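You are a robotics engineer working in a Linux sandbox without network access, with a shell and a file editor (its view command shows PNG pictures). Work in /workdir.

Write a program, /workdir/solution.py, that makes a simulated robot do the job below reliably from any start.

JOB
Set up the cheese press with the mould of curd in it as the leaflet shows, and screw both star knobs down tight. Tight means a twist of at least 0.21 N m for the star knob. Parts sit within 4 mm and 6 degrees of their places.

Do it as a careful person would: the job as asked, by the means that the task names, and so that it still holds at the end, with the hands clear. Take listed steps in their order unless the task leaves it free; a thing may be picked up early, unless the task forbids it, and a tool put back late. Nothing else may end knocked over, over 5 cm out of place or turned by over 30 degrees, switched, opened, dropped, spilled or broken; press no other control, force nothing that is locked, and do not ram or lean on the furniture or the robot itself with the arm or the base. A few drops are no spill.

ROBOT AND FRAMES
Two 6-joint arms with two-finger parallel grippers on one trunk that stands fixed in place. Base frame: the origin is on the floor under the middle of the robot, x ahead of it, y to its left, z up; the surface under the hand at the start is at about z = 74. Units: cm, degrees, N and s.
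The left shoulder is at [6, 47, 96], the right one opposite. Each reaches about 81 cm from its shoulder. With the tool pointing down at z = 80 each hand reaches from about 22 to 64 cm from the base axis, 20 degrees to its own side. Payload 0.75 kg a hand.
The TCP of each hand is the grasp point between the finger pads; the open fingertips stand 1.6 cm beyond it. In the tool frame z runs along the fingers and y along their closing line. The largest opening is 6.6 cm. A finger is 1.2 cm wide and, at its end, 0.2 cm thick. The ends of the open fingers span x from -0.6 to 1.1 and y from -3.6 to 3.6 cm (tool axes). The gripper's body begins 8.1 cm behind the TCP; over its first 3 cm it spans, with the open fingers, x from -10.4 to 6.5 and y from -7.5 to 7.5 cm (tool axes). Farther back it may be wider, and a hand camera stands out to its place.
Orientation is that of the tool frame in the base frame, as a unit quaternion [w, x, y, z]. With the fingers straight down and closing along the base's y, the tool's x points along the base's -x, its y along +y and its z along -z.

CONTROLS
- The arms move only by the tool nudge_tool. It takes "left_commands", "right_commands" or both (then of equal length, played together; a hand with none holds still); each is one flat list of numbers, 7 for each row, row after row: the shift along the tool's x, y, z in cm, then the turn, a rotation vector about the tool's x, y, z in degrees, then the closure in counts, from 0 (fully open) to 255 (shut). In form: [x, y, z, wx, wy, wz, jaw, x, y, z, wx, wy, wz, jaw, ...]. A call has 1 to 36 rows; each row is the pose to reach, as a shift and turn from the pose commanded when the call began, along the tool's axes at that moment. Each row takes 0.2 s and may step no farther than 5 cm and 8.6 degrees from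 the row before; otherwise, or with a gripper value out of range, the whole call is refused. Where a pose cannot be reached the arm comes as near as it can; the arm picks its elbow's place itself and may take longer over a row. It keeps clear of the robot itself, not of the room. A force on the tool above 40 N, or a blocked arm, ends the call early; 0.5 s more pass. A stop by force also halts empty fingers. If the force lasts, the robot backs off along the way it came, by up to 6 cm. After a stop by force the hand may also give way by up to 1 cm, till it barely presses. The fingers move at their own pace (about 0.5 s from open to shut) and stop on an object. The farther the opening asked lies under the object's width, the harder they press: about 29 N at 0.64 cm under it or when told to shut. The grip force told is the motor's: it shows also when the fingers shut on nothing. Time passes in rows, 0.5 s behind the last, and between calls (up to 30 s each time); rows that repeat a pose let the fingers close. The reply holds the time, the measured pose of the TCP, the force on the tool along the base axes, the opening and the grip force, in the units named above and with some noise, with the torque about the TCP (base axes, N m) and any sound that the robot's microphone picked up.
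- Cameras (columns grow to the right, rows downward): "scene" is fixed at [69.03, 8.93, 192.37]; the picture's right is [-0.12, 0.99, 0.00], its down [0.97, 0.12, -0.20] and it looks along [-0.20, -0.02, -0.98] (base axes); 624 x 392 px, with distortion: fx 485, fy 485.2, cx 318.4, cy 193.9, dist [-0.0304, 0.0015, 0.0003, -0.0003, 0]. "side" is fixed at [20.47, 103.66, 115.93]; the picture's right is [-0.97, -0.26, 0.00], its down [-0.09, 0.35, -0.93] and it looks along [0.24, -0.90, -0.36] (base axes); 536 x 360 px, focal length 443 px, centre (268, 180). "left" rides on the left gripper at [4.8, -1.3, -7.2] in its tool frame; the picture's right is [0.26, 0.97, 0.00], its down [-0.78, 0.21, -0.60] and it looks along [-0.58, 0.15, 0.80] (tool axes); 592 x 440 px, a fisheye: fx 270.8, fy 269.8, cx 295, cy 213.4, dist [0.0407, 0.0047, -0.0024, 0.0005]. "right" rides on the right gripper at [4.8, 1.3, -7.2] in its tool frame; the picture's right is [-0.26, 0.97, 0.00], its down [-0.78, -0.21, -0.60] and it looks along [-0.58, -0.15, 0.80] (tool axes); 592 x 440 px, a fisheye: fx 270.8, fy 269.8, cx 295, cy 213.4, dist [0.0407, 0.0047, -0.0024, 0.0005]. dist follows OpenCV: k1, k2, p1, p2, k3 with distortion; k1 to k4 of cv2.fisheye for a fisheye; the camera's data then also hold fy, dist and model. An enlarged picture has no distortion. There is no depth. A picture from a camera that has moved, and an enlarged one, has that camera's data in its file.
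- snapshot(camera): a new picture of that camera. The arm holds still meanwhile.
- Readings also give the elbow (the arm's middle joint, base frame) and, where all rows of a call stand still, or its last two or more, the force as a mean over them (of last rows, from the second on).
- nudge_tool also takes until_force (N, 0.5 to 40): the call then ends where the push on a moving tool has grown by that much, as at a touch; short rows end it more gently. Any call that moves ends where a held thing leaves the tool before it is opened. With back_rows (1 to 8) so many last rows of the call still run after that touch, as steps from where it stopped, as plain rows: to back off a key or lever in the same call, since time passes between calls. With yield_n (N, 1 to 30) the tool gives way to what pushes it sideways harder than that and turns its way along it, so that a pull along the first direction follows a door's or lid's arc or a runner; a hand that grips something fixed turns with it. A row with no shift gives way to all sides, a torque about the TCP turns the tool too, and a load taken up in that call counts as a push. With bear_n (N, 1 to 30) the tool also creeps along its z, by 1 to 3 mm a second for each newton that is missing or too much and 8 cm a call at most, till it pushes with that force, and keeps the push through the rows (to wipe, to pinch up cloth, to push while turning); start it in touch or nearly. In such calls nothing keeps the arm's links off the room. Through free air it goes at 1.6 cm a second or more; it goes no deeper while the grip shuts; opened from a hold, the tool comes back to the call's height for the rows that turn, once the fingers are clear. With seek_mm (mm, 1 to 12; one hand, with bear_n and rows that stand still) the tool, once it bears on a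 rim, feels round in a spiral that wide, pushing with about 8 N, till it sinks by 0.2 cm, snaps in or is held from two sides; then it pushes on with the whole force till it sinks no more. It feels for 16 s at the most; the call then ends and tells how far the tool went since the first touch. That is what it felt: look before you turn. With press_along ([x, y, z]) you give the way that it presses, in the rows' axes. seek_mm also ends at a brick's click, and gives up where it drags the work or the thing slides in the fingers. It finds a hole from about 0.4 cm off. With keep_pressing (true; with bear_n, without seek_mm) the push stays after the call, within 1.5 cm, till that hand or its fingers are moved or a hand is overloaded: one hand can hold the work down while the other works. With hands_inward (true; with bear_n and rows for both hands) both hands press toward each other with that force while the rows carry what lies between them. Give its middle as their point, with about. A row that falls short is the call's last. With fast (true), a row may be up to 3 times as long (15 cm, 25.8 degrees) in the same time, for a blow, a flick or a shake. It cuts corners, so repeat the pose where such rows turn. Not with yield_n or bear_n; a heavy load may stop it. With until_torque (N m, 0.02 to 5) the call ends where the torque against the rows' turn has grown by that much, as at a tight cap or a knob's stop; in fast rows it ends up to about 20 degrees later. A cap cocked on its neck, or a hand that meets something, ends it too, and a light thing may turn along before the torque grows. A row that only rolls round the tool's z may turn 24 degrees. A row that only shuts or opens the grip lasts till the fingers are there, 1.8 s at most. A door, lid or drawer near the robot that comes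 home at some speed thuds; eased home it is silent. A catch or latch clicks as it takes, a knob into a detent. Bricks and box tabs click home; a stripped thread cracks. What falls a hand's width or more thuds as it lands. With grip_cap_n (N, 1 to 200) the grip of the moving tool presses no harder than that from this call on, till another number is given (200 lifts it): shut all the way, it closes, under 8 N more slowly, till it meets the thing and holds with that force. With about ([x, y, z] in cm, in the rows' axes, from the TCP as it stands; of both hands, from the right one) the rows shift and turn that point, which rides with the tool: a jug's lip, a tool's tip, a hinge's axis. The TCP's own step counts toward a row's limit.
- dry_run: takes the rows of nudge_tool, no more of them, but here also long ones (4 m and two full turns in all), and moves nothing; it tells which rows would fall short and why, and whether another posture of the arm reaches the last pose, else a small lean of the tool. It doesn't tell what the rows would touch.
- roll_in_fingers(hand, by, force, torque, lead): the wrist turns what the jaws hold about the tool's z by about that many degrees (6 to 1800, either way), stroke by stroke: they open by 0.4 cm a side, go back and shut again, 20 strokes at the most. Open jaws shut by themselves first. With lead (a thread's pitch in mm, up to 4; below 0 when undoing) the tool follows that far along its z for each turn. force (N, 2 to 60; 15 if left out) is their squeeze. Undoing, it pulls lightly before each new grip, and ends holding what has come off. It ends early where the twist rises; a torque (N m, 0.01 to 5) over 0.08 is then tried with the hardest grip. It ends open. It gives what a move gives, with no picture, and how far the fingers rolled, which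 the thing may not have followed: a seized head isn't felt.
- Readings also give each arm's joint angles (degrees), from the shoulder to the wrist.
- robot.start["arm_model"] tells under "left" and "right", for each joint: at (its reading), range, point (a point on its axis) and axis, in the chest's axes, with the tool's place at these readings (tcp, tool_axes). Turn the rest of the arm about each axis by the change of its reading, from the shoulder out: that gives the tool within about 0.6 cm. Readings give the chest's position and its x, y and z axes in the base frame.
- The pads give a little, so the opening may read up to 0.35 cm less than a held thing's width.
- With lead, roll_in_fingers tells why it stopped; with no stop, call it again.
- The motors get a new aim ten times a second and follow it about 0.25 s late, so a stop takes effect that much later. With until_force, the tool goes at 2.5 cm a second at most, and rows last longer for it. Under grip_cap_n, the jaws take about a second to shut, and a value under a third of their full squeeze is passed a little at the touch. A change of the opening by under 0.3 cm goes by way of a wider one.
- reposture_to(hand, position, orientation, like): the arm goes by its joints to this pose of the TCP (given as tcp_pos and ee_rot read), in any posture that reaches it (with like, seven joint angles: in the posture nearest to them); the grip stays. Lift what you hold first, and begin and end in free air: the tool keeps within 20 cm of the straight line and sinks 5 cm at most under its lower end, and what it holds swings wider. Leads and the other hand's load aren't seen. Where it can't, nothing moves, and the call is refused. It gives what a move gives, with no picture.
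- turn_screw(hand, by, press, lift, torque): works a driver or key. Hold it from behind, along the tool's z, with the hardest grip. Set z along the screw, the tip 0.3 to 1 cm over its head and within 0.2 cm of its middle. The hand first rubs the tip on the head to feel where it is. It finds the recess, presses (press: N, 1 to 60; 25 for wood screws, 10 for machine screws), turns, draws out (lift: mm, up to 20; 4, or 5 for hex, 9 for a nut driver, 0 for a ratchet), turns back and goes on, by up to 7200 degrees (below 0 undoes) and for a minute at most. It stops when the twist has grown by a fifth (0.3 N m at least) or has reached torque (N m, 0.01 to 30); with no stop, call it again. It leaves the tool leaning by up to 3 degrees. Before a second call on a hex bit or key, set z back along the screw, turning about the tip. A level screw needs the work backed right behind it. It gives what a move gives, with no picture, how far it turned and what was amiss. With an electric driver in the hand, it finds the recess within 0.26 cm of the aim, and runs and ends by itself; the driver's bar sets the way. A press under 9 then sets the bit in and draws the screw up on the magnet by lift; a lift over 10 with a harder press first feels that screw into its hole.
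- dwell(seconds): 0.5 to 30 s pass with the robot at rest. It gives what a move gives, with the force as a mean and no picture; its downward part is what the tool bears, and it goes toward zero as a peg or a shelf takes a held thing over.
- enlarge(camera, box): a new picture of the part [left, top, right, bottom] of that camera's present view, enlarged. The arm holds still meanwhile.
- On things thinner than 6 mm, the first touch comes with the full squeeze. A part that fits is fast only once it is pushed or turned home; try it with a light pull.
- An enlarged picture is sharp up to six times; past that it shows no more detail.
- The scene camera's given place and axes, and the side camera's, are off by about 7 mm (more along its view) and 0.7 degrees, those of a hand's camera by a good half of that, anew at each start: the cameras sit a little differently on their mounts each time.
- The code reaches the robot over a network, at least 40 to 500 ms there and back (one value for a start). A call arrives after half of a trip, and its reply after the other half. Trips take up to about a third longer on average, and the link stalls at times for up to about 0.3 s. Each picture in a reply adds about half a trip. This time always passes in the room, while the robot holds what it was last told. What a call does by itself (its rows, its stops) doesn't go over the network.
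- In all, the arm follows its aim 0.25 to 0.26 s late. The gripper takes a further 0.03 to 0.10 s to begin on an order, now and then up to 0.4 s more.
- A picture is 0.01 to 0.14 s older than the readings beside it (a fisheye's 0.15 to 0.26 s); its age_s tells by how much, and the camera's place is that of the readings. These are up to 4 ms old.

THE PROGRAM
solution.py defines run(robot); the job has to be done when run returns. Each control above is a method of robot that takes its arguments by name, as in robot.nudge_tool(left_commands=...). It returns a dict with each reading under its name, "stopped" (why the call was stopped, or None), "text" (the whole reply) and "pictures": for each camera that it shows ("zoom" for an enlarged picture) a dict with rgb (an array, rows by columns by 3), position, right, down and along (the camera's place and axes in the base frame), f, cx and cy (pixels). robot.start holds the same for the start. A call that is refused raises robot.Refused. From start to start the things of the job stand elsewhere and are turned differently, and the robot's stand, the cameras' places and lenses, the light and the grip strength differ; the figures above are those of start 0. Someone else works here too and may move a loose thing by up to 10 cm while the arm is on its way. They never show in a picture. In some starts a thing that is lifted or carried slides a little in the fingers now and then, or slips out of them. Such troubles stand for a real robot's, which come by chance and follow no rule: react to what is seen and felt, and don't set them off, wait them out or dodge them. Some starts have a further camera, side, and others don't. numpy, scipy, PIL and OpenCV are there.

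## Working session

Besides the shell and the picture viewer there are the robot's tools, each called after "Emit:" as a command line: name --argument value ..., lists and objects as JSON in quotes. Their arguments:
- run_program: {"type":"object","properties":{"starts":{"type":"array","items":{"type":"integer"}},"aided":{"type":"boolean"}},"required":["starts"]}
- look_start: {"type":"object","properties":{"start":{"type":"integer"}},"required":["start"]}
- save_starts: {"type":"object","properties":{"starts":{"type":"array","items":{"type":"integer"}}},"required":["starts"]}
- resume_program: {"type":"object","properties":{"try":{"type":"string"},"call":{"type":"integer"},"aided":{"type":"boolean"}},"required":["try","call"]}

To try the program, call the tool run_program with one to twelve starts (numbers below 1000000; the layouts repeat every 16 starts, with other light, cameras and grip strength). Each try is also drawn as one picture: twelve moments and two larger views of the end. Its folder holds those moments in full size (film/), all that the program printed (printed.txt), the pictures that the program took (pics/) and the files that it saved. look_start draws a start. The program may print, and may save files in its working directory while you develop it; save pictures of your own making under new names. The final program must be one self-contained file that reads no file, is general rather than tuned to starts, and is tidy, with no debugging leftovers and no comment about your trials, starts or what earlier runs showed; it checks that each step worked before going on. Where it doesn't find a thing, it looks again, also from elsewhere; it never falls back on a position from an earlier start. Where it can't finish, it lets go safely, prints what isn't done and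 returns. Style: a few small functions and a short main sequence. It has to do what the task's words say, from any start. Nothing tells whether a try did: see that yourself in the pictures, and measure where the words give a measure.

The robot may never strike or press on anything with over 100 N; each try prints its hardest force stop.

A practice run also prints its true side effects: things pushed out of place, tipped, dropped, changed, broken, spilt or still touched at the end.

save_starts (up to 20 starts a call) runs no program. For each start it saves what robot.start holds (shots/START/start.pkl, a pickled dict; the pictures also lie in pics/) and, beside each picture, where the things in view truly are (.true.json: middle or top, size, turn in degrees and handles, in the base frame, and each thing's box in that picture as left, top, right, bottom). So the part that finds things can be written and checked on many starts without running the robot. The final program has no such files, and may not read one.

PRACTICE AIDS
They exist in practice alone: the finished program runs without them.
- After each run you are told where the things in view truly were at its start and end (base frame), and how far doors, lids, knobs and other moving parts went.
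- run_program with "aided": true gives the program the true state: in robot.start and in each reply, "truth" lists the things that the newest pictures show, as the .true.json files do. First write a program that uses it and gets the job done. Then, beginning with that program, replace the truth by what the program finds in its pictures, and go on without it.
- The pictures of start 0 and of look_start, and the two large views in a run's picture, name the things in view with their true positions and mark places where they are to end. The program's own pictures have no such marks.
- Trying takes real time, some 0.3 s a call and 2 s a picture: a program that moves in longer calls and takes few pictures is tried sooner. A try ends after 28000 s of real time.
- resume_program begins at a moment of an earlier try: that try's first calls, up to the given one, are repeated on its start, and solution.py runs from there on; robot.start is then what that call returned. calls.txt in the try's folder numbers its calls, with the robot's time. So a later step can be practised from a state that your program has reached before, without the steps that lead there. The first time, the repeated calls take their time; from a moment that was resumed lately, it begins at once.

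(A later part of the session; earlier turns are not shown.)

```bash
cd /workdir; cat src/i_plan.py src/j_skills.py src/k_screw.py src/l_main.py
```

```text
# ---------------------------------------------------------------- planning

LEANS = np.arange(-70, 71, 5)
PAD_X, TIP = 0.35, 1.6
HOVER = 6.0
SWINGS = (32, 62, 92)
DETOUR = 25
EXITS = [(0, 4), (0, 9), (4, 6), (0, 15), (5, 12), (10, 8), (0, 22), (8, 18), (16, 12), (10, 27), (20, 20), (20, 30)]


def opening(thick):
    """How wide the fingers stand before they take something so thick."""
    return round(min(thick + 1.6, OPEN), 1)


def tip_height(tools):
    """How high over the table the lower corner of the fingertips is."""
    return (tools @ [PAD_X, 0, TIP, 1])[..., 2] - 0.5 * abs(tools[..., 2, 0]) - TABLE


def leeway(arm, joints, width, things, load=None):
    """For each posture, the gaps around the fingers, the palm, the forearm and the load."""
    elbows, tools = arm.calibration.frames(joints)
    bodies = [(finger_shape(width), tools), (palm_shape(width, arm.side), tools), (FOREARM_SHAPE, elbows)]
    others = [(thing.shape, thing.pose) for thing in things] + [(STAND, shift(z=TABLE))]
    middles, sizes = np.array([carry(T, other.middle) for other, T in others]), [norm(other.half) for other, _ in others]
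    gaps = []
    for shape, poses in bodies + ([(load.thing.shape, tools @ load.grip)] if load else []):
        near = norm(carry(poses, shape.middle[None]) - middles, axis=-1).min(0) - sizes < norm(shape.half) + 3
        around = [clearance(shape, poses, *other, 3.0) for other in itertools.compress(others, near)]
        gaps.append(np.min(around + [np.minimum(carry(poses, shape.probes)[..., 2].min(1) - TABLE, 3)], 0))
    return np.array(gaps).T


def dense(a, b):
    return np.linspace(a, b, int(abs(b - a).max() / 1.5) + 2)[1:]


def exits(arm, joints):
    """Straight paths that lead up and away from a posture; the first one stays there."""
    T, paths = arm.calibration.forward(joints), [joints[None]]
    backs = [unit((arm.linkage.shoulder - T[:3, 3]) * [1, 1, 0])] + [-unit(T[:3, 2] * [1, 1, 0])] * int(slant(T) < 170)
    for offset in sorted({tuple(back * a + [0, 0, b]) for back in backs for a, b in EXITS}):
        path = np.r_[[joints], arm.line(pose(offset) @ T, T)]
        if slack(path).min() > min(0, slack(joints)) - 0.1:
            paths.append(path)
    return paths


def route(arm, goal, width, things, load=None):
    """A clear path of joint angles to a posture: straight out, across, and straight in."""
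    ends = np.array([arm.joints, goal])
    places, given = arm.calibration.forward(ends)[:, :3, 3], leeway(arm, ends, width, things, load)
    outs, ins = exits(arm, ends[0]), exits(arm, ends[1])

    @lru_cache(maxsize=None)
    def spare(i, j):
        path = outs[i] if j is None else ins[j] if i is None else dense(outs[i][-1], ins[j][-1])
        tools = arm.calibration.forward(path[::-2])
        if load and load.thing.name == "mould" and (tools @ load.grip)[:, 2, 2].min() < 0.9:
            return -np.inf
        growth = 0.03 if None in (i, j) else 0.25
        away = norm(tools[:, None, :3, 3] - places, axis=-1)[..., None]
        need = np.minimum((0.7 * np.minimum(given, 2) - 0.1 + growth * away).min(1), 2.5)
        return (leeway(arm, path[::-2], width, things, load) - need).min()

    length = lambda i, j: norm(np.diff([ends[0], outs[i][-1], ins[j][-1], ends[1]], axis=0) * [2, 2, 1.5, 0.5, 1, 0.3], axis=1).sum()
    ways = sorted(itertools.product(range(len(outs)), range(len(ins))), key=lambda way: length(*way))
    for allowed in (0, -0.4, -0.8):
        for i, j in ways:
            if spare(i, None) > allowed and spare(None, j) > allowed and spare(i, j) > allowed:
                return np.r_[outs[i], dense(outs[i][-1], ins[j][-1]), ins[j][::-1]]
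    raise Trouble("no clear way was found")


@lru_cache(maxsize=None)
def grips(kind):
    """The poses of the tool in which it may hold such a thing, with the thickness and the effort of each."""
    x, y, z, spin, thick, beyond, effort = kind.holds.repeat(len(LEANS), 0).T
    lean = np.tile(LEANS, len(kind.holds))
    corner = 0.45 * np.clip(lean / 20, -1, 1) * (beyond == 0)
    return shift(x, y, z) @ tool((0, 0, 0), spin, lean) @ shift(-PAD_X - corner, 0, beyond - TIP), thick, effort + abs(lean) / 2


class Seat:
    """A place for a thing, on the table or on a carrier; `entry` above it the thing meets its guides."""

    def __init__(self, place, entry=0.0, carrier=None):
        self.place, self.entry, self.carrier = place, entry, carrier
        self.rise = max(entry + 2.5, HOVER + TABLE - self.pose[2, 3])

    @property
    def pose(self):
        return self.carrier.pose @ self.place if self.carrier else self.place

    def turned(self, spin):
        return Seat(self.place @ turn("z", spin), self.entry, self.carrier)


class Visits:
    """How well an arm can take or leave a thing at a seat: a cost for each spin there and each grip."""

    def __init__(self, room, arm, thing, seat, spins=(0,), swing=0):
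        self.arm, self.thing, self.seat, self.spins, self.swing = arm, thing, seat, spins, swing
        self.others = [other for other in room.things if other is not thing]
        self.places = seat.pose @ turn("z", spins)
        stations = [shift(z=height) @ self.places for height in np.linspace(0, seat.rise, 3)]
        stations += [self.places @ turn("z", k * angle) for k in SIDES for angle in range(swing, 9, -30)]
        poses = grips(thing.kind)[0]
        self.joints = np.array([arm.calibration.rough_inverse(T @ poses[:, None]) for T in np.stack(stations, 1)], np.float32)
        spare = slack(self.joints).min(-1)
        smooth = abs(self.joints - self.joints[:, :, :1]).max((-1, -2)) < 45 + 1.5 * swing
        self.tips = tip_height(seat.pose @ poses)
        self.costs = np.where((spare > 0) & smooth & (self.tips > 0.08), np.maximum(12 - spare, 0) ** 2 / 6, np.inf)
        self.checked = np.isinf(self.costs)

    def check(self, spin, grip):
        """Adds the cost of tight clearances to an entry and its equals; tells whether that was news."""
        if self.checked[spin, grip]:
            return False
        joints, kind = self.joints[spin, grip], self.thing.kind
        gaps = leeway(self.arm, joints, opening(grips(kind)[1][grip]), self.others + [Thing(kind, self.places[spin])]).min(0)
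        equal = abs(self.joints[:, :, 0] - joints[0]).max(-1) < 0.01
        self.checked |= equal
        tightness = np.maximum([min(0.5, self.tips[grip]), 1.3, 2.5] - gaps, 0) @ [40, 30, 15]
        self.costs[equal] += tightness if all(gaps > [0.05, 0.35, 1]) else np.inf
        return True


class Plan:
    """The best grip and spin for a visit to a seat, coming from a start; the cost is infinite beyond a limit."""

    def __init__(self, end, start=None, limit=np.inf, patience=600):
        self.arm, self.thing, self.swing, self.cost = end.arm, end.thing, end.swing, np.inf
        self.origin = start and start.seat
        poses, thick, effort = grips(end.thing.kind)
        if start:
            effort = effort + 0.02 * norm(end.joints[:, :, 0] - start.joints[:, :, 0], axis=-1)
        for _ in range(patience):
            costs = effort + end.costs + (start.costs if start else 0)
            spin, grip = np.unravel_index(costs.argmin(), costs.shape)
            if not costs[spin, grip] < limit:
                return
            if not (start and start.check(0, grip)) and not end.check(spin, grip):
                self.cost, self.seat = costs[spin, grip], end.seat.turned(end.spins[spin])
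                self.grip, self.thick = poses[grip], thick[grip]
                return


def cheapest(*visits, **bounds):
    """The best of the plans for these ends, or for these ends and starts."""
    return min((Plan(*pair, **bounds) for pair in zip(*visits)), key=lambda plan: plan.cost)


def free_spots(room, thing):
    """Seats on the table that are clear of all other things, those before the robot first."""
    x, y, spin = np.mgrid[27:68:4, -44:45:4, :thing.kind.period or 1:30].reshape(3, -1)
    places = (shift(x, y, TABLE) @ turn("z", spin))[np.argsort(np.hypot(x - 33, y), kind="stable")]
    for other, place, _ in [*screens(t for t in room.things if t is not thing), (STAND, shift(1, 0, TABLE), 0)]:
        places = np.concatenate([part[clearance(thing.shape, part, other, place, 3.0) > 2.5]
                                 for part in np.array_split(places, 20)])
    return [Seat(place) for place in shift(z=0.4 * (thing.name == "washer")) @ places]


def takings(room, thing):
    return [Visits(room, arm, thing, Seat(thing.pose, thing.entry)) for arm in room.arms]


def plan_carry(room, thing, seat, detour=DETOUR):
    """The best way to bring a thing to its seat, or first to a spot on the table if that is worth the detour."""
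    spins, swing = (0, 180) if thing.kind.period == 180 else SPINS, SWINGS[0] * (thing.name == "star knob")
    starts, ends = takings(room, thing), [Visits(room, arm, thing, seat, spins, swing) for arm in room.arms]
    best, taking, leaving = cheapest(ends, starts), cheapest(starts).cost, cheapest(ends).cost
    limit = best.cost - detour
    for spot in free_spots(room, thing) if limit > taking + leaving else []:
        onward = cheapest(ends, [Visits(room, arm, thing, spot) for arm in room.arms], limit=limit - taking, patience=10).cost
        if onward < np.inf:
            stops = [Visits(room, arm, thing, spot, range(0, 360, thing.kind.period or 30)) for arm in room.arms]
            first = cheapest(stops, starts, limit=limit - onward, patience=10)
            if first.cost < np.inf:
                best, limit = first, first.cost + onward - 6
        if limit < taking + leaving + 4:
            break
    if np.isinf(best.cost):
        raise Trouble(f"no way was found to bring the {thing.name} to its place")
    return best


# ---------------------------------------------------------------- handling

def lift(arm, height):
    arm.move(shift(z=height) @ arm.pose, 0.5)


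def reach_around(arm, goal):
    """Lowers the open fingers to a pose; where that is at the table, they feel for it."""
    arm.move(shift(z=2.2) @ goal, 0.5)
    arm.settle(shift(z=2.2) @ goal, level=0.15, height=0.5)
    arm.move(goal, 0.3)
    arm.settle(goal, level=0.1)
    if tip_height(goal) < 0.25:
        arm.move(shift(z=-0.5) @ goal, 0.2, free=False)
    if norm(arm.miss(goal)[:3]) > 0.8:
        raise Trouble("the fingers did not get around a part")


def pick(room, plan):
    """Takes a thing from where it stands and measures how it lies in the fingers."""
    arm, thing = plan.arm, plan.thing
    arm.open_to(opening(plan.thick))
    for _ in range(3):
        room.travel(arm, shift(z=plan.origin.rise) @ thing.pose @ plan.grip)
        spreads = level_spread(thing.kind, 0.35, 2, 0.05), level_spread(thing.kind, 1.0, 6, 0.05)
        if room.measure(arm, room.look(arm), thing, *spreads):
            break
    reach_around(arm, thing.pose @ plan.grip)
    grip = inv(arm.pose) @ thing.pose
    arm.open_to(0)
    arm.load = Load(thing, shift(y=(inv(plan.grip) - grip)[1, 3]) @ grip, plan.thick, Seat(thing.pose, thing.entry))
    if not arm.holding:
        raise Trouble(f"the {thing.name} is not in the fingers")
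    lift(arm, plan.origin.rise)
    room.watch(arm, False)


def lower(arm, aim, entry):
    """Lowers the load step by step, stirring it where it sticks; tells whether it got down."""
    for height in [*np.arange(entry - 1.0, 0.3, -1.5), -0.4]:
        stuck = lambda: -arm.miss(aim(0), arm.load.grip)[2] > max(height, 0) + 0.6
        arm.move(aim(height), 0.2, free=False)
        if stuck():
            arm.stir(0.3)
        if stuck() or not arm.holding:
            return False
    return True


def let_go(arm, seat):
    """Opens the fingers and draws them up from a thing at a seat."""
    thing = arm.load.thing
    arm.open_to(opening(arm.load.thick))
    arm.load, thing.pose, thing.entry = None, seat.pose, seat.entry
    lift(arm, seat.rise)


def put(room, arm, seat, swing=0):
    """Sets the held thing into a seat, a knob with a first turn; tells whether it is seen to sit there."""
    load, at_press = arm.load, bool(seat.carrier)
    aim = lambda height, spin=swing: shift(z=height) @ seat.pose @ turn("z", spin) @ inv(load.grip)
    room.travel(arm, aim(seat.rise))
    room.watch(arm, at_press)
    for attempt in range(4):
        arm.move(aim(seat.entry + 0.6), 0.4)
        arm.settle(aim(seat.entry + 0.6), load.grip, height=0.3)
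        room.watch(arm, at_press)
        arm.settle(aim(seat.entry + 0.6), load.grip, height=0.3)
        if lower(arm, aim, seat.entry):
            break
    else:
        raise Trouble(f"the {load.thing.name} does not go down to its place")
    if swing:
        arm.stir(0.2)
        arm.follow(arm.calibration.inverse(aim(-0.4, np.linspace(swing, -swing, swing))), 0.6, free=False)
    let_go(arm, seat.turned(-swing))
    if not at_press:
        load.thing.pose[2, 3] = rest_height(load.thing.kind, seat.pose[:3, 3], room.things)
    return room.measure(arm, room.look(arm, at_press), load.thing, [0.12, 0.12, 0.12, 0.7, 0.7, 1], [0.5, 0.5, 0.8, 4, 4, 3])


def recover(room):
    """Puts back what is still held, draws the hands clear, and looks for all loose things anew."""
    for arm in room.arms:
        if arm.holding:
            with suppress(Trouble):
                put(room, arm, arm.load.origin)
        if arm.load and not arm.holding:
            arm.open_to(opening(arm.load.thick))
            arm.load = None
    room.survey()


# ---------------------------------------------------------------- screwing

PITCH = 0.125


def stance(room, knob):
    """The arm and the grip from which a knob is best turned, with strokes as long as they come easily."""
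    seat = Seat(pose(knob.pose[:3, 3]), 0.5)
    plans = [Plan(Visits(room, arm, knob, seat, SPINS[:4], swing)) for arm in room.arms for swing in SWINGS]
    plan = min(plans, key=lambda plan: plan.cost - 0.15 * plan.swing)
    if np.isinf(plan.cost):
        raise Trouble("a star knob is out of reach")
    return plan


def screw(room, knob, angle):
    """Turns a knob clockwise by strokes, by this angle or until it is tight; tells whether it is."""
    plan = stance(room, knob)
    arm, middle, turned = plan.arm, heading(plan.seat.pose), 0.0
    aim = lambda spin: pose(knob.pose[:3, 3]) @ turn("z", middle + spin) @ plan.grip
    flats = lambda: plan.swing - (plan.swing + middle - heading(knob.pose)) % 60
    arm.open_to(opening(plan.thick))
    room.travel(arm, shift(z=3) @ aim(flats()))
    room.measure(arm, room.look(arm, True), knob, [0.03, 0.03, 0.15, 0, 0, 4], [0.03, 0.03, 0.4, 0, 0, 15])
    spin, tight = flats(), False
    reach_around(arm, aim(spin))
    while turned < angle and not tight:
        arm.follow(arm.calibration.inverse(aim(np.linspace(spin, flats(), 31))), 0.9)
        arm.settle(aim(flats()), inv(plan.grip), level=0.15, height=0.3)
        arm.open_to(0)
        tight = not arm.follow(arm.calibration.inverse(aim(np.linspace(flats(), -plan.swing, 31))), 0.6, False, 2, until_torque=0.3)
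        spin = -plan.swing - arm.miss(aim(-plan.swing))[5]
        step = flats() - spin
        note("STROKE", arm.side, plan.swing, step, knob.pose[2, 3] - TABLE, arm.width, arm.twist, arm.miss(aim(spin), inv(plan.grip))[:3])
        knob.pose, turned = shift(z=-PITCH * step / 360) @ knob.pose @ turn("z", -step), turned + step
        arm.open_to(opening(plan.thick))
    lift(arm, 3)
    return tight


# ---------------------------------------------------------------- the job

# The leaflet's steps: the part, its places along the base, the height of its foot, and how far above that it meets its guides.
RODS = (-ROD_SPAN, ROD_SPAN)
STEPS = [("whey pan", [0], 3.1, 1.3), ("draining grid", [0], 3.5, 2.1), ("mould", [0], 4.3, 3.5),
         ("follower", [0], 9.3, 2.1), ("pressing block", [0], 10.1, 3.3), ("cross bar", [0], 15.75, 7.1),
         ("spring", RODS, 17.75, 4.75), ("washer", RODS, 20.95, 1.55), ("star knob", RODS, 22.05, 0.45)]


def persist(room, step, *arguments):
    """Repeats a step, setting things straight in between, until it has worked."""
    for attempt in range(8):
        try:
            if step(room, *arguments):
                return
        except Trouble as trouble:
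            note("TROUBLE", trouble)
            if attempt == 7:
                raise
            recover(room)
    raise Trouble("a part did not come to sit in its place")


def assemble(room, name, seat, later):
    """Carries a part to its seat, or toward it; tells whether it sits there. Its twin is left for a later seat."""
    loose = [thing for thing in room.named(name) if not thing.seated]
    if not loose:
        raise Trouble(f"the {name} was not found")
    side = np.sign(seat.pose[1, 3] - later.pose[1, 3])
    plan = plan_carry(room, max(loose, key=lambda thing: (thing.entry, side * thing.pose[1, 3])), seat)
    pick(room, plan)
    plan.thing.seated = put(room, plan.arm, plan.seat, plan.swing) and bool(plan.seat.carrier)
    if plan.thing.seated:
        plan.thing.pose = plan.seat.turned(-plan.swing).pose
    return plan.thing.seated
```

```bash
cd /workdir; cat src/d_vision.py src/e_table.py src/f_survey.py
```

```text
# ---------------------------------------------------------------- pictures

def blur(image, sigma):
    return cv2.GaussianBlur(image, (0, 0), sigma)


class View:
    """A picture, with the lens and the pose of its camera; the pose is corrected `like` that of another."""

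    def __init__(self, picture, like=None):
        self.rgb = np.ascontiguousarray(picture["rgb"][..., :3])
        axes = np.array([picture["right"], picture["down"], picture["along"]]).T
        self.told = pose(picture["position"], Rotation.from_matrix(axes).as_matrix())
        self.pose = like.pose @ inv(like.told) @ self.told if like else self.told
        self.focal = np.array([picture["f"], picture.get("fy", picture["f"])])
        self.centre = np.array([picture["cx"], picture["cy"]])
        self.fisheye = picture.get("model") == "fisheye"
        self.dist = picture.get("dist", [0] * 5)
        self.size = np.array(self.rgb.shape[1::-1])

    def project(self, points):
        X, k = (points - self.pose[:3, 3]) @ self.pose[:3, :3], self.dist
        if self.fisheye:
            r = np.hypot(X[..., :1], X[..., 1:2])
            t = np.arctan2(r, X[..., 2:])
            xy = X[..., :2] * t * np.polyval([*k[3::-1], 1], np.minimum(t * t, 2.5)) / np.maximum(r, 1e-9)
        else:
            xy = X[..., :2] / np.maximum(X[..., 2:], 1e-3)
            r2 = (xy * xy).sum(-1, keepdims=True)
            skew = np.array([k[3], k[2]])
            xy = xy * (np.polyval([k[4], k[1], k[0], 1], np.minimum(r2, 2)) + 2 * (xy @ skew)[..., None]) + r2 * skew
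        return xy * self.focal + self.centre

    def shows(self, pixels, border=3):
        inside = np.all((pixels > border) & (pixels < self.size - 1 - border), -1)
        return inside & (norm(pixels - self.centre, axis=-1) < 1.15 * self.focal[0]) if self.fisheye else inside

    def frame(self, points, border=4):
        """The box of the picture that holds these points."""
        pixels = self.project(points)
        box = np.r_[pixels.min(0) - border, pixels.max(0) + border]
        return np.clip(box, 0, np.tile(self.size, 2)).astype(int).tolist()


def sample(image, pixels):
    flat = np.float32(pixels).reshape(len(pixels), -1, 2)
    return cv2.remap(image, flat, None, cv2.INTER_LINEAR, borderMode=cv2.BORDER_REPLICATE).reshape(
        pixels.shape[:-1] + image.shape[2:])


# ---------------------------------------------------------------- fitting shapes to pictures

def visible_edges(bodies, view, others, most=450):
    """Points and directions of the edges of placed shapes that a view shows."""
    eye = view.pose[:3, 3]
    points = np.concatenate([carry(T, shape.edges[:, :3]) for shape, T in bodies])
    tangents = np.concatenate([shape.edges[:, 3:6] @ T[:3, :3].T for shape, T in bodies])
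    points += np.concatenate([shape.edges[:, 6:] for shape, _ in bodies]) * unit(np.cross(tangents, points - eye))
    keep = view.shows(view.project(points)) & (norm(np.cross(tangents, unit(points - eye)), axis=1) > 0.15)
    nearness = keep / norm(points - eye, axis=1) ** 2
    keep &= np.arange(len(keep)) * 0.618 % 1 * nearness.sum() < 1.5 * most * nearness
    keep[keep] = in_sight(points[keep], eye, [*others, *[(shape, T, -0.03) for shape, T in bodies]])
    return points[keep], tangents[keep]


def edge_profiles(view, points, tangents, moves, span, detail):
    """How strongly the picture shows each edge when moved across itself, step by step.

    Also gives the steps by which each of the moves carries each edge.
    """
    pixels = view.project(points)
    along = unit(view.project(points + 0.01 * tangents) - pixels)
    across = along[:, ::-1] * [1, -1]
    slopes = np.stack([((view.project(carry(M, points)) - pixels) * across).sum(1) for M in moves], 1) * 100
    depth = norm(points - view.pose[:3, 3], axis=1) / view.focal[0]
    step = max(0.8, detail / np.median(depth), np.percentile(norm(slopes, axis=1), 85) * span / 20)
    grid = (np.arange(-22, 23)[:, None, None] * across[:, None, None]
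            + np.array([-1.5, 0, 1.5])[:, None] * along[:, None, None])
    shrink = min(1.0, 1.5 / step)
    image = np.log(np.float32(view.rgb) + 20)
    image = blur(cv2.resize(image, None, fx=shrink, fy=shrink, interpolation=cv2.INTER_AREA), 0.6 * step * shrink)
    colours = sample(image, (pixels[:, None, None] + step * grid + 0.5) * shrink - 0.5)
    mean = colours.mean(2)
    strength = norm(mean[:, 2:] - mean[:, :-2], axis=-1)
    crosswise = norm(colours[:, 1:-1, 2] - colours[:, 1:-1, 0], axis=-1) / 1.5
    strength = np.maximum(strength - 0.7 * crosswise, 0)
    return strength, slopes / step


def edge_peaks(strength):
    """For each step of a profile the nearest edge, and a score that peaks at clear edges."""
    left, mid, right = strength[:, :-2], strength[:, 1:-1], strength[:, 2:]
    rival = cv2.dilate(np.float32(mid), np.ones((1, 7)))
    weight = np.where((mid >= left) & (mid > right) & (mid > 0.3 * rival), mid ** 2 / (mid ** 2 + 0.07 ** 2), 0)
    place = np.arange(-20, 21) + np.clip((right - left) / (2 * (2 * mid - left - right) + 1e-6), -0.5, 0.5)
    score = np.zeros_like(mid)
    nearest = np.zeros_like(mid)
    for offset in range(-3, 4):
        there = np.roll(place, offset, 1)
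        value = np.roll(weight, offset, 1) * np.exp(-0.5 * ((there - np.arange(-20, 21)) / 1.2) ** 2)
        nearest = np.where(value > score, there, nearest)
        score = np.maximum(score, value)
    return score, nearest


def best_shift(score, slopes, start, span):
    """The move, in units of its spread, that lays most edges on edges of the picture."""
    rows, count = np.arange(len(score)) * 41, slopes.shape[1]
    weight = min(1.0, 150 / len(score))
    tries = RANDOM.normal(size=(1500, count)) * span / 2.5
    tries[0] = 0
    for scale in (0.12, 0.07, 0.04, 0.02, 0):
        steps = np.rint(tries @ slopes.T).astype(int)
        merit = weight * np.where(abs(steps) <= 20, score.ravel()[rows + np.clip(steps, -20, 20) + 20], 0).sum(1)
        best = tries[np.argsort(0.7 * ((tries + start) ** 2).sum(1) - merit)[:12]]
        tries = np.r_[best, np.repeat(best, 30, 0) + RANDOM.normal(size=(360, count)) * span * scale]
    return best[0]


def settle(score, nearest, slopes, start, move):
    """Refines a move by least squares; also gives each edge's score and the move's covariance."""
    rows = np.arange(len(score))
    for _ in range(6):
        steps = slopes @ move
        index = np.clip(np.rint(steps).astype(int), -20, 20) + 20
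        weight = score[rows, index] * min(1.0, 150 / len(score))
        normal = slopes.T @ (slopes * weight[:, None]) + np.eye(len(move))
        move = np.linalg.solve(normal, slopes.T @ (weight * nearest[rows, index]) - start)
    return move, score[rows, index], inv(normal)


class Fit:
    """The motion that lays the edges of some placed shapes on those in the pictures.

    `spread` says how far they may be off, along and about the axes of the pose `frame`, as six
    numbers or as a covariance; `others` lists what may stand in front of them.
    """

    def __init__(self, bodies, spread, frame, views, others=()):
        basis = np.diag(spread)[np.nonzero(spread)] if np.ndim(spread) == 1 else np.linalg.cholesky(spread).T
        moved = lambda units: frame @ motion(units @ basis) @ inv(frame)
        detail, total = max(shape.detail for shape, _ in bodies), np.zeros(len(basis))
        self.change, self.match, self.count, self.covariance = np.eye(4), 0.0, 0, basis.T @ basis
        for span in (3, 1, 0.33, 0.1):
            placed = [(shape, self.change @ T) for shape, T in bodies]
            moves = moved(total + 0.01 * np.eye(len(basis))) @ inv(self.change)
            seen = [(view, *visible_edges(placed, view, others)) for view in views]
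            found = [edge_profiles(*edges, moves, span, detail) for edges in seen if len(edges[1]) > 3]
            if not found:
                self.change, self.match, self.count = np.eye(4), 0.0, 0
                break
            strength, slopes = map(np.concatenate, zip(*found))
            score, nearest = edge_peaks(strength)
            move, scores, covariance = settle(score, nearest, slopes, total, best_shift(score, slopes, total, span))
            total = total + move
            self.change, self.match, self.count = moved(total), scores.mean(), len(scores)
            self.chance, self.covariance = score.mean(), basis.T @ covariance @ basis
            if np.percentile(norm(slopes, axis=1), 85) * span < 15:
                break
        self.pose = self.change @ bodies[0][1]


# ---------------------------------------------------------------- the table as a map

def wood(rgb):
    r, g, b = np.moveaxis(blur(np.float32(rgb), 1.0) + 1, -1, 0)
    hue = (g - b) / np.maximum(r - b, 1)
    return (r > 90) & (r - b > 0.17 * r) & (hue > 0.25) & (hue < 0.66)


def grain(rgb, valid):
    """The fine pattern of the wood, freed of light and shade."""
    weight = np.float32(valid)
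    mean = lambda image, sigma: blur(image * weight, sigma) / np.maximum(blur(weight, sigma), 1e-3)
    light = np.log(np.float32(rgb[..., 1]) + rgb[..., 2] + 20)
    detail = mean(light, 0.9) - mean(light, 4.5)
    return np.clip(detail / np.sqrt(mean(detail * detail, 9) + 0.004 ** 2), -2, 2) * weight


def from_above(view, image, corner, cells, cell):
    """The image as it lies on the table, on a grid of cells along x and y."""
    x, y = [start + cell * (4 * np.arange(-1, count // 4 + 2) + 1.5) for start, count in zip(corner, cells)]
    pixels = np.float32(view.project(np.stack(np.broadcast_arrays(x[:, None], y, TABLE), -1)))
    pixels = cv2.resize(pixels, None, fx=4, fy=4)[4:4 + cells[0], 4:4 + cells[1]]
    return cv2.remap(image, pixels, None, cv2.INTER_LINEAR)


def mosaic(views, images, corner, cells, cell):
    """Joins images made from the views; each cell comes from the view that has it most central."""
    result, best = None, np.zeros(cells, np.float32)
    for view, image in zip(views, images):
        inner = cv2.distanceTransform(np.pad(np.ones(view.size[::-1] - 2, np.uint8), 1), cv2.DIST_L1, 3)
        inner = from_above(view, inner, corner, cells, cell)
        result = image * 0 if result is None else result
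        result[inner > best] = image[inner > best]
        best = np.maximum(best, inner)
    return result


def grain_from_above(view, corner, cells, cell):
    valid = cv2.erode(np.uint8(wood(view.rgb)) * 255, np.ones((5, 5)), borderValue=0)
    rgb, valid = [from_above(view, image, corner, cells, cell) for image in (view.rgb, valid)]
    return grain(rgb, valid > 250)


def patch_offset(patch, window):
    """Where a patch of grain lies in a window, from its middle, and how sharply."""
    used = np.float32(patch != 0)
    energy = cv2.matchTemplate(window * window, used, cv2.TM_CCORR) + 0.05 * used.sum()
    fit = cv2.matchTemplate(window, patch, cv2.TM_CCORR) / np.sqrt((patch * patch).sum() * energy)
    i, j = np.unravel_index(fit.argmax(), fit.shape)
    if fit[i, j] < 0.45 or min(i, j) == 0 or max(i, j) == len(fit) - 1:
        return None
    q = fit[i - 1:i + 2, j - 1:j + 2]
    mixed = (q[2, 0] + q[0, 2] - q[0, 0] - q[2, 2]) / 4
    curve = np.array([[2 * q[1, 1] - q[0, 1] - q[2, 1], mixed], [mixed, 2 * q[1, 1] - q[1, 0] - q[1, 2]]])
    values, vectors = np.linalg.eigh(curve)
    if values[0] < 1e-4:
        return None
    fine = np.linalg.solve(curve, np.array([q[2, 1] - q[0, 1], q[1, 2] - q[1, 0]]) / 2)
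    sharpness = (vectors * np.sqrt(values * used.mean() * 4 / (1.05 - fit[i, j]))).T
    return np.array([i, j]) - len(fit) // 2 + np.clip(fine, -1.5, 1.5), sharpness


def agreed_motion(A, b, spread):
    """Solves the pairs of equations A x = b that agree; gives x, its covariance and their count."""
    prior = np.diag(1 / np.square(spread))
    AA, Ab = np.einsum("nik,nil->nkl", A, A), np.einsum("nik,ni->nk", A, b)
    picks = RANDOM.integers(0, len(A), (400, 3))
    tries = np.linalg.solve(AA[picks].sum(1) + prior, Ab[picks].sum(1)[..., None])[..., 0]
    misses = ((A @ tries.T - b[..., None]) ** 2).sum(1)
    x = tries[(np.minimum(misses, 4).sum(0) + 0.5 * (tries @ prior * tries).sum(1)).argmin()]
    for _ in range(8):
        misses = ((A @ x - b) ** 2).sum(1)
        weight = 1 / (1 + misses) ** 2
        normal = (AA * weight[:, None, None]).sum(0) + prior
        x = np.linalg.solve(normal, weight @ Ab)
    return x, inv(normal), (misses < 2).sum()


class TableMap:
    """The wood grain as the scene camera sees it."""
    CORNER, CELLS, CELL = np.array([12.0, -72.0]), (780, 1440), 0.1

    def __init__(self, views):
        grid = self.CORNER, self.CELLS, self.CELL
        self.grain = mosaic(views, (grain_from_above(view, *grid) for view in views), *grid)

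    def matches(self, view, size, reach, shrink):
        """Places on the table as the view has them, their offsets on the map and their weights."""
        eye, height = view.pose[:2, 3], view.pose[2, 3] - TABLE
        span = min(20 + 0.7 * height, 40)
        middle = (eye + 0.4 * span * view.pose[:2, 2] - self.CORNER) / self.CELL
        low, high = [np.clip(middle + k * span / self.CELL, 0, self.CELLS).astype(int) for k in (-1, 1)]
        corner = self.CORNER + low * self.CELL
        seen = grain_from_above(view, corner, high - low, self.CELL)
        known = self.grain[low[0]:high[0], low[1]:high[1]]
        if shrink > 1:
            seen, known = [blur(image, 0.6 * shrink)[::shrink, ::shrink] for image in (seen, known)]
        cell = self.CELL * shrink
        n, m = int(size / cell), int(reach / cell)
        known, found = np.pad(known, m), []
        for i, j in itertools.product(*[range(0, count - n, n * 3 // 4) for count in seen.shape]):
            patch = seen[i:i + n, j:j + n]
            if np.count_nonzero(patch) < 0.4 * n * n:
                continue
            place = corner + (np.array([i, j]) + np.argwhere(patch).mean(0)) * cell
            match = norm(place - eye) < 4.5 * height and patch_offset(patch, known[i:i + n + 2 * m, j:j + n + 2 * m])
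            if match:
                found.append((place, match[0] * cell, match[1] / cell))
        return [np.array(column) for column in zip(*found)]

    def locate(self, view, rough):
        """Corrects the pose of a view. Gives its covariance (base axes), or None and no change."""
        first = view.pose
        spread = [1.5] * 3 + [4.5] * 3 if rough else [0.5] * 3 + [1.2] * 3
        for stage in [(8, 5, 2)] * rough + [(7, 1.8, 2), (5, 0.7, 1)] + [(5, 0.4, 1)] * rough:
            found = self.matches(view, *stage)
            if not found or len(found[0]) < 6:
                view.pose = first
                return None
            places, offsets, weights = found
            rays = np.c_[places, np.full(len(places), TABLE)] - view.pose[:3, 3]
            moves = [np.broadcast_to(axis, rays.shape) for axis in np.eye(3)]
            moves = np.stack(moves + [np.radians(np.cross(axis, rays)) for axis in np.eye(3)], -1)
            slopes = moves[:, :2] - (rays[:, :2] / rays[:, 2:])[..., None] * moves[:, 2:]
            x, covariance, count = agreed_motion(weights @ slopes, (weights @ offsets[..., None])[..., 0], spread)
            view.pose = pose(view.pose[:3, 3]) @ motion(x) @ pose(axes=view.pose[:3, :3])
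        if count < 8:
            view.pose = first
            return None
        return covariance


# ---------------------------------------------------------------- finding things

def screens(things, margin=0.05):
    return [(thing.shape, thing.pose, margin) for thing in things]


def level_spread(kind, shifted, turned, raised=0.0):
    """How far a thing that stands upright may be off."""
    return [shifted, shifted, raised, 0, 0, turned * {0: 0, 60: 3}.get(kind.period, 1)]


def colours(rgb):
    """Brightness, redness and blueness, as logarithms."""
    light = np.log(blur(np.float32(rgb), 0.8) + 20)
    return np.stack([light.mean(-1), light[..., 0] - light[..., 1], light[..., 2] - light[..., 1]], -1)


def face_points(kind):
    """Points on the upper face of a kind of thing, and points just around it."""
    a, b, r, height = kind.face
    spacing, rim = (a + b) / 7, 0.5 + 0.04 * a
    on, around = Shape(spacing), Shape(spacing).outline(0, 0, 0, a + rim, b + rim, r + rim)
    for scale in (0.85, 0.55):
        on.outline(0, 0, 0, a * scale, b * scale, r * scale)
    place = shift(3.15, 0, height) @ turn("y", -63) if kind.name == "leaflet" else shift(z=height)
    return carry(place, on.points), carry(place, around.points)


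def rest_height(kind, place, things):
    """The height of what lies under a thing."""
    for thing in things:
        x, y = carry(inv(thing.pose), np.r_[place[:2], TABLE])[:2]
        a, b, _, height = thing.kind.face
        if thing.name == "peg board" and kind.name == "washer" and np.hypot(abs(x) - 2.5, y + 0.5) < 1.5:
            return TABLE + 1.8
        if thing.name in ("peg board", "base") and kind.radius < 3 and abs(x) < a - 0.3 and abs(y) < b - 0.3:
            return TABLE + height
    return TABLE


class Survey:
    """The colours on the table, as seen from one place."""
    CORNER, CELLS, CELL = TableMap.CORNER, (390, 720), 0.2

    def __init__(self, views):
        self.views, self.eye = views, views[0].pose[:3, 3]
        grid = self.CORNER, self.CELLS, self.CELL
        images = (colours(view.rgb) for view in views)
        images = (image - np.median(image[wood(view.rgb)], 0) for view, image in zip(views, images))
        self.colours = mosaic(views, (from_above(view, image, *grid) for view, image in zip(views, images)), *grid)

    def cells(self, points):
        """The columns and rows of the cells that show these points."""
        rays = points - self.eye
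        return ((rays[..., :2] * (TABLE - self.eye[2]) / rays[..., 2:] + self.eye[:2] - self.CORNER) / self.CELL)[..., ::-1]

    def covered(self, things):
        """The cells that known things cover, and those that they cover with a face for others to stand on."""
        masks = np.zeros((2, *self.CELLS), np.uint8)
        for thing in things:
            for n, (x, y, z0, a, b, r, x1, y1, z1, a1, b1, r1, _) in enumerate(thing.shape.solids):
                points = Shape(0.5).outline(x, y, z0, a, b, r).outline(x1, y1, z1, a1, b1, r1).points
                hull = cv2.convexHull(np.int32(np.rint(self.cells(carry(thing.pose, points)))))
                cv2.fillConvexPoly(masks[int(thing.name == "peg board" or thing.name == "base" and n == 0)], hull, 1)
        return cv2.dilate(masks[0], np.ones((5, 5))), masks[1]

    def likeness(self, colour, tolerance):
        return np.float32(np.exp(-0.25 * (((self.colours - colour) / tolerance) ** 2).sum(-1)))

    def scores(self, kind, places, headings, likeness, ground):
        """How well the kind's face covers its colour, with ground around it, at these places and headings."""
        on, around = [self.cells(carry(turn("z", headings), points) + places[:, None, None]) for points in face_points(kind)]
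        score = sample(likeness, on).mean(-1) - 0.6 * sample(likeness, around).mean(-1)
        return score if kind.name == "leaflet" else score * np.minimum(0.4 + sample(ground, around).mean(-1), 1)

    def guesses(self, kind, things):
        """Poses at which the colours suggest such a thing, the likeliest first, with their scores."""
        hidden, support = self.covered(things)
        table = self.likeness((-0.08, 0, -0.03), (0.19, 0.08, 0.08))
        likeness = self.likeness(kind.colour, np.array([0.28, 0.06, 0.08]) + abs(np.array(kind.colour)) * [0.1, 0.18, 0.2])
        likeness = np.maximum(likeness - table, 0) * ((hidden == 0) & ((support == 0) | (kind.radius < 3)))
        ground = np.maximum(table, hidden | support)
        size = min(kind.face[:2])
        stride = int(np.clip(size, 1, 5))
        cells = np.argwhere(blur(likeness, size * 2)[::stride, ::stride] > 0.2) * stride
        middle = face_points(kind)[0].mean(0)
        share = 1 - middle[2] / (self.eye[2] - TABLE)
        places = self.eye[:2] + (self.CORNER + cells * self.CELL - self.eye[:2]) * share - middle[:2]
        places = np.c_[places, np.full(len(places), TABLE)][(places[:, 0] > 17) & (abs(places[:, 1]) < 68)]
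        headings = np.arange(-24, 25, 4) if kind.name == "leaflet" else np.arange(0, 180 if kind.period > 60 else 1, 6)
        if not len(places):
            return
        scores = np.concatenate([self.scores(kind, part, headings, likeness, ground)
                                 for part in np.array_split(places, len(places) // 200 + 1)])
        while scores.max() > 0.15:
            i, j = np.unravel_index(scores.argmax(), scores.shape)
            score, place = scores[i, j], places[i].copy()
            scores[norm(places - place, axis=1) < size + 1] = 0
            lift = rest_height(kind, place, things) - TABLE
            place += lift * (self.eye - place) / (self.eye - place)[2]
            yield pose(place) @ turn("z", headings[j]), score

    def find(self, kind, things):
        """The likeliest thing of a kind that is not among the known things, or None."""
        found = []
        for guess, score in itertools.islice(self.guesses(kind, things), 4):
            if found and score < 0.6 * found[0][1]:
                break
            spins = {60: (0, 20, 40), 360: (0, 180) if kind.name == "peg board" else (0,)}.get(kind.period, (0,))
            spread = level_spread(kind, 0.4 + 0.08 * kind.shape.half[2], 3)
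            for spin in spins:
                fit = Fit([(kind.shape, guess @ turn("z", spin))], spread, guess, self.views, screens(things))
                found.append((score + fit.match, score, fit))
        _, score, fit = max(found, key=lambda entry: entry[0], default=(0, 0, None))
        self.last = [(round(float(s), 2), round(float(f.match), 2)) for _, s, f in found]
        return Thing(kind, fit.pose) if fit and fit.match > 0.4 else None
```

```bash
cd /workdir; cat dev/rec.py dev/x_d.py dev/x_e.py dev/build.py dev/show.sh dev/st.py dev/t_plan.py dev/fits.py; ls runs | tail -30; df -h . | tail -1
```

```text
import pickle, time, traceback
np.set_printoptions(precision=2,suppress=True,linewidth=200)
LOG=[]; OUT=open('log.txt','w'); CALLS=[0]
def note(*a): print('%3d'%CALLS[0],*[round(float(x),2) if isinstance(x,(float,np.floating)) else x for x in a],file=OUT,flush=True)
class Rec:
    def __init__(s,robot): s.r=robot; s.start=robot.start; s.Refused=robot.Refused; s.keep('start',{},robot.start)
    def keep(s,n,k,r):
        d={a:b for a,b in r.items() if a not in('pictures','arm_model')}
        d['pictures']={c:{a:b for a,b in p.items() if a!='rgb'} for c,p in r.get('pictures',{}).items()}
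        LOG.append((n,k,d))
    def __getattr__(s,n):
        def f(**k):
            t=time.time(); r=getattr(s.r,n)(**k); CALLS[0]+=1; r['wall']=time.time()-t; s.keep(n,k,r)
            if r.get('stopped'): note('STOPPED',n,r['stopped'])
            for l in r.get('text','').splitlines():
                if 'sound' in l or 'short' in l or 'heard' in l: note('TEXT',l[:200])
            return r
        return f
def spy(owner,name,after):
    f=owner[name] if isinstance(owner,dict) else getattr(owner,name)
    def g(*a,**k):
        r=f(*a,**k); after(r,*a,**k); return r
    owner.__setitem__(name,g) if isinstance(owner,dict) else setattr(owner,name,g)
SHAPES={id(k.shape):n for n,k in KINDS.items()}; FITS=[]
def _fit(r,s,bodies,spread,frame,views,others=()):
    n=SHAPES.get(id(bodies[0][0]),'fingers')
    if len(views)<6 or n=='base':
        note('  fit',n,'match',s.match,'n',s.count,'moved',between(frame,s.change@frame),'sd',np.sqrt(np.diag(s.covariance)))
        FITS.append((CALLS[0],n,bodies[0][1],s.pose,[v.pose for v in views]))
spy(Fit,'__init__',_fit)
_add=Calibration.add
def add(s,j,T,noise):
    m=between(s.forward(j),T); _add(s,j,T,noise); note('  calib miss',m,'left',between(s.forward(j),T),'noise',noise[[0,3]])
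Calibration.add=add
spy(TableMap,'locate',lambda r,s,v,rough: r is None and note('  locate failed',rough))
spy(Arm,'settle',lambda r,s,goal,point=np.eye(4),**k: note('  settled',s.miss(goal,point)))
spy(Arm,'move',lambda r,s,goal,*a,**k: note('  moved',s.miss(goal,s.load.grip if s.load else np.eye(4)),'F',s.reply[s.side+'_contact_force']))
spy(Arm,'open_to',lambda r,s,w: note('  jaw',w,'->',s.width))
spy(Room,'survey',lambda r,s,*a: note('survey',' '.join('%s(%.1f,%.1f,%.1f,%.0f)'%(t.name.split()[-1][:4],*t.pose[:3,3],heading(t.pose)) for t in s.things)))
spy(globals(),'plan_carry',lambda p,room,t,*a: note('PLAN',t.name,t.pose[:3,3],p.arm.side,'lean',180-slant(p.grip),'cost',p.cost,'grip',p.grip[:3,3],'to',p.seat.pose[:3,3]))
spy(globals(),'lower',lambda r,arm,aim,e: note('LOWER',r,arm.miss(aim(0),arm.load.grip)))
spy(globals(),'put',lambda r,room,arm,seat,*a: (note('PUT',r),tell(seat)))
class Pk(pickle.Pickler):
    def persistent_id(s,o):
        if isinstance(o,Rec): return ('robot',0)
        if isinstance(o,TableMap): return ('map',0)
        if isinstance(o,Kind): return ('kind',o.name)
        if isinstance(o,Shape): return ('shape',SHAPES[id(o)])
        if isinstance(o,type) and globals().get(o.__name__) is o and o.__module__==Room.__module__: return ('class',o.__name__)
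def checkpoint(room,tag='',**more):
    room.scene.rgb=None
    for a in room.arms: a.reply={k:v for k,v in a.reply.items() if k!='pictures'}
    Pk(open('state%d.pkl'%CALLS[0],'wb')).dump((room,more)); note('CHECKPOINT',CALLS[0],tag)
    if not hasattr(room.map,'saved'): room.map.saved=1; np.save('map.npy',np.float16(room.map.grain))
def restore(robot,folder,call):
    m=TableMap.__new__(TableMap); m.grain=np.float32(np.load(f'/workdir/runs/{folder}/map.npy'))
    class U(pickle.Unpickler):
        def persistent_load(s,p): return robot if p[0]=='robot' else m if p[0]=='map' else KINDS[p[1]] if p[0]=='kind' else KINDS[p[1]].shape if p[0]=='shape' else globals()[p[1]]
    CALLS[0]=call; return U(open(f'/workdir/runs/{folder}/state{call}.pkl','rb')).load()[0]
def run(robot):
    robot=Rec(robot)
    try: main(robot)
    except Exception: note(traceback.format_exc()); print(traceback.format_exc()[-300:])
    finally: pickle.dump((LOG,FITS),open('log.pkl','wb')); note('cpu',time.process_time(),'sim',max(r.get('time',0) for _,_,r in LOG))
def truths(): return next((r['truth'] for _,_,r in LOG[::-1] if 'truth' in r),[])
def tell(seat):
    T=[t for t in truths() if norm(np.subtract(t['centre'],seat.pose[:3,3])*[1,1,.3])<3.5]
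    if T: note('TRUTH',[(t['name'].split()[-1],t['centre'],t['yaw'],t['tilt']) for t in T])
def main(robot):
    room=Room(robot); checkpoint(room,'ready')
    for name,places,height,entry in STEPS:
        seats=[Seat(shift(x,0,height),entry,room.base) for x in places]
        for seat in seats:
            persist(room,assemble,name,seat,seats[-1]); checkpoint(room,name)
            if name=='star knob':
                knob=min(room.named(name),key=lambda t:norm(t.pose[:3,3]-seat.pose[:3,3])); screw(room,knob,1500); tell(seat); checkpoint(room,'down')
def main(robot):
    room=Room(robot); checkpoint(room,'ready')
    for name,height,entry in (('star knob',22.05,.45),('washer',21.3,1.2)):
        seats=[Seat(shift(x,0,height),entry,room.base) for x in RODS]
        plans=[cheapest([Visits(room,a,t,s,SPINS,32*(name=='star knob')) for a in room.arms],takings(room,t)) for t in room.named(name) for s in seats]
        plan=max((p for p in plans if p.cost<30),key=lambda p:p.cost); arm=plan.arm; seat=plan.seat
        note('PLAN',name,arm.side,180-slant(plan.grip),seat.pose[:3,3])
        room.zoom('scene',room.scene,seat.pose[:3,3]+np.array([[-4,-4,0],[4,4,0]]))
        pick(room,plan); load=arm.load
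        aim=lambda h: shift(z=h)@seat.pose@turn('z',plan.swing)@inv(load.grip)
        room.travel(arm,aim(seat.rise)); room.watch(arm,True)
        arm.move(aim(entry+.8),.4); room.watch(arm,True); checkpoint(room,'hover')
        room.zoom('scene',room.scene,seat.pose[:3,3]+np.array([[-4,-4,0],[4,4,0]]))
        rad=unit((seat.pose[:3,3]-arm.linkage.shoulder)*[1,1,0]); R=np.array([rad,np.cross([0,0,1],rad),[0,0,1]])
        at=lambda: R@-arm.miss(aim(0),load.grip)[:3]
        note('JOINTS',arm.joints)
        for k,(u,v) in enumerate([(0,0),(.1,0),(-.1,0),(.2,0),(-.2,0),(.3,0),(-.3,0),(0,.1),(0,-.1),(0,.2),(0,-.2),(0,0),(.05,0),(-.05,0)]):
            for n in range(8):
                p=at()
                if p[2]<entry+.25: arm.dip(p[2]-entry-.8,k%2)
                elif norm(p[:2]-[u,v])>.05: arm.send(np.array([shift(*.9*(R.T@[u-p[0],v-p[1],0]))@arm.command]*2))
                else: break
            p=at(); arm.dip(p[2]+.6,k%2); q=at(); F=arm.reply[arm.side+'_contact_force']; arm.dip(-entry-.8+q[2],k%2)
            note('PECK',k%2,'want',u,v,'n',n,'from',p,'to',q,'up',at(),F[2])
        room.watch(arm,True)
        put(room,arm,load.origin)
import glob,sys
src=''.join(open(f).read() for f in sorted(glob.glob('/workdir/src/*.py')))
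open('/workdir/dev/lib.py','w').write(src)
if len(sys.argv)>1:
    tail=''.join(open('/workdir/dev/'+a).read() for a in sys.argv[1:] if a!='-')
    open('/workdir/solution.py','w').write(src.rstrip('\n')+'\n'+('\n\n'+tail if tail else ''))
#!/bin/bash
# show.sh [run folder] [extra grep -v patterns]
d=${1:-$(ls -d /workdir/runs/* | tail -1)}; shift
grep -v -e 'calib miss' -e 'fit base' "$@" $d/log.txt | sed 's/  */ /g; s/ sd \[.*//; s/\[ /[/g; s/ \]/]/g' | cut -c1-170
from tools import *
import lib
def state(folder,call):
    class U(pickle.Unpickler):
        def persistent_load(s,p): return None if p[0] in('robot','map') else KINDS[p[1]] if p[0]=='kind' else KINDS[p[1]].shape if p[0]=='shape' else getattr(lib,p[1])
    return U(open(f'/workdir/runs/{folder}/state{call}.pkl','rb')).load()[0]
def calls(folder):
    LOG,_=pickle.load(open(f'/workdir/runs/{folder}/log.pkl','rb')); last=int([l for l in open(f'/workdir/runs/{folder}/log.txt')][-1].split()[0]); off=last-len(LOG)+1
    return {i+off:e for i,e in enumerate(LOG)}
def joints(r,side): return np.delete(r[side+'_joint angles'],2)
from tools import *
class Fake:
    def __init__(s,st): s.start=st
SEATS=[('whey pan',3.1,1.3),('draining grid',3.5,2.1),('mould',4.3,3.5),('follower',9.3,2.1),('pressing block',10.1,3.3),('cross bar',15.75,7.1),('spring',17.75,4.75),('washer',20.95,1.55),('star knob',22.05,.45)]
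def fake_room(s):
    room=Room.__new__(Room); r=Fake(start(s)); room.arms=[Arm(r,k) for k in('left','right')]; room.things=true_things(s); room.base=room.named('base')[0]; return room
def lean(p): return round(180-slant(p.grip))
if __name__=='__main__':
  for s in (map(int,sys.argv[1:]) if len(sys.argv)>1 else range(16)):
    room=fake_room(s); base=room.base; out=[]; t0=time.time()
    for n,z,entry in SEATS:
        c=sorted(room.named(n),key=lambda t:t.pose[1,3])
        seats=sorted([Seat(shift(x,0,z),entry,base) for x in ([0] if len(c)==1 else (-10,10))],key=lambda s:s.pose[1,3])
        for t,seat in zip(c,seats):
            o=n.split()[-1][:4]+':'
            try:
              for _ in range(3):
                p=plan_carry(room,t,seat); o+='%s%d/%d'%(p.arm.side[0],lean(p),p.cost); t.pose=p.seat.pose; t.pose[2,3]-=.4*(n=='washer' and not p.seat.carrier)
                if p.seat.carrier: break
                o+='>(%.0f,%.0f)>'%tuple(t.pose[:2,3])
            except Trouble: o+='!!'; t.pose=seat.pose
            out.append(o)
    print(s,'%.0fs'%(time.time()-t0),' '.join(out),flush=True)
"""fits.py RUN name [first last]: overlays of the logged fits"""
from tools import *
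def picmap(folder,LOG):
    num=lambda f:int(f.split('/')[-1].split('_')[0])
    pics=sorted(glob.glob(f'/workdir/runs/{folder}/pics/*.png'),key=num)
    last=int(open(f'/workdir/runs/{folder}/log.txt').read().splitlines()[-1].split()[0]); off=last-len(LOG)+1
    calls=[i+off for i,(n,k,r) in enumerate(LOG) if n in('snapshot','enlarge')]
    return dict(zip(calls[::-1],pics[::-1]))
def overlays(folder,name,lo=0,hi=9999,size=330,both=True):
    LOG,FITS=pickle.load(open(f'/workdir/runs/{folder}/log.pkl','rb')); ims=[];labs=[]
    P=picmap(folder,LOG)
    for c,n,T0,T1,vs in FITS:
        if n==name and lo<=c<=hi:
            f=P[max(k for k in P if k<=c)]; v=load(f); v.pose=vs[0]
            ims.append(overlay(v,[(KINDS[n].shape,T0,(0,255,0))]*both+[(KINDS[n].shape,T1)],size=size)); labs.append(c)
    return ims,labs
if __name__=='__main__':
    ims,labs=overlays(sys.argv[1],sys.argv[2],*map(int,sys.argv[3:5])); mont(ims,min(len(ims),5),330,330,labels=labs)
008_start0
008_start16
009_start0
009_start16
010_start0
010_start1
010_start10
010_start11
010_start2
010_start3
010_start4
010_start5
010_start6
010_start7
010_start8
010_start9
011_start0
012_start0
013_start0
014_start0
015_start0
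016_start0
017_start0
017_start5
018_start0
018_start11
018_start2
018_start4
018_start5
018_start8
/dev/vda        252G  2.2G   79G   3% /
```

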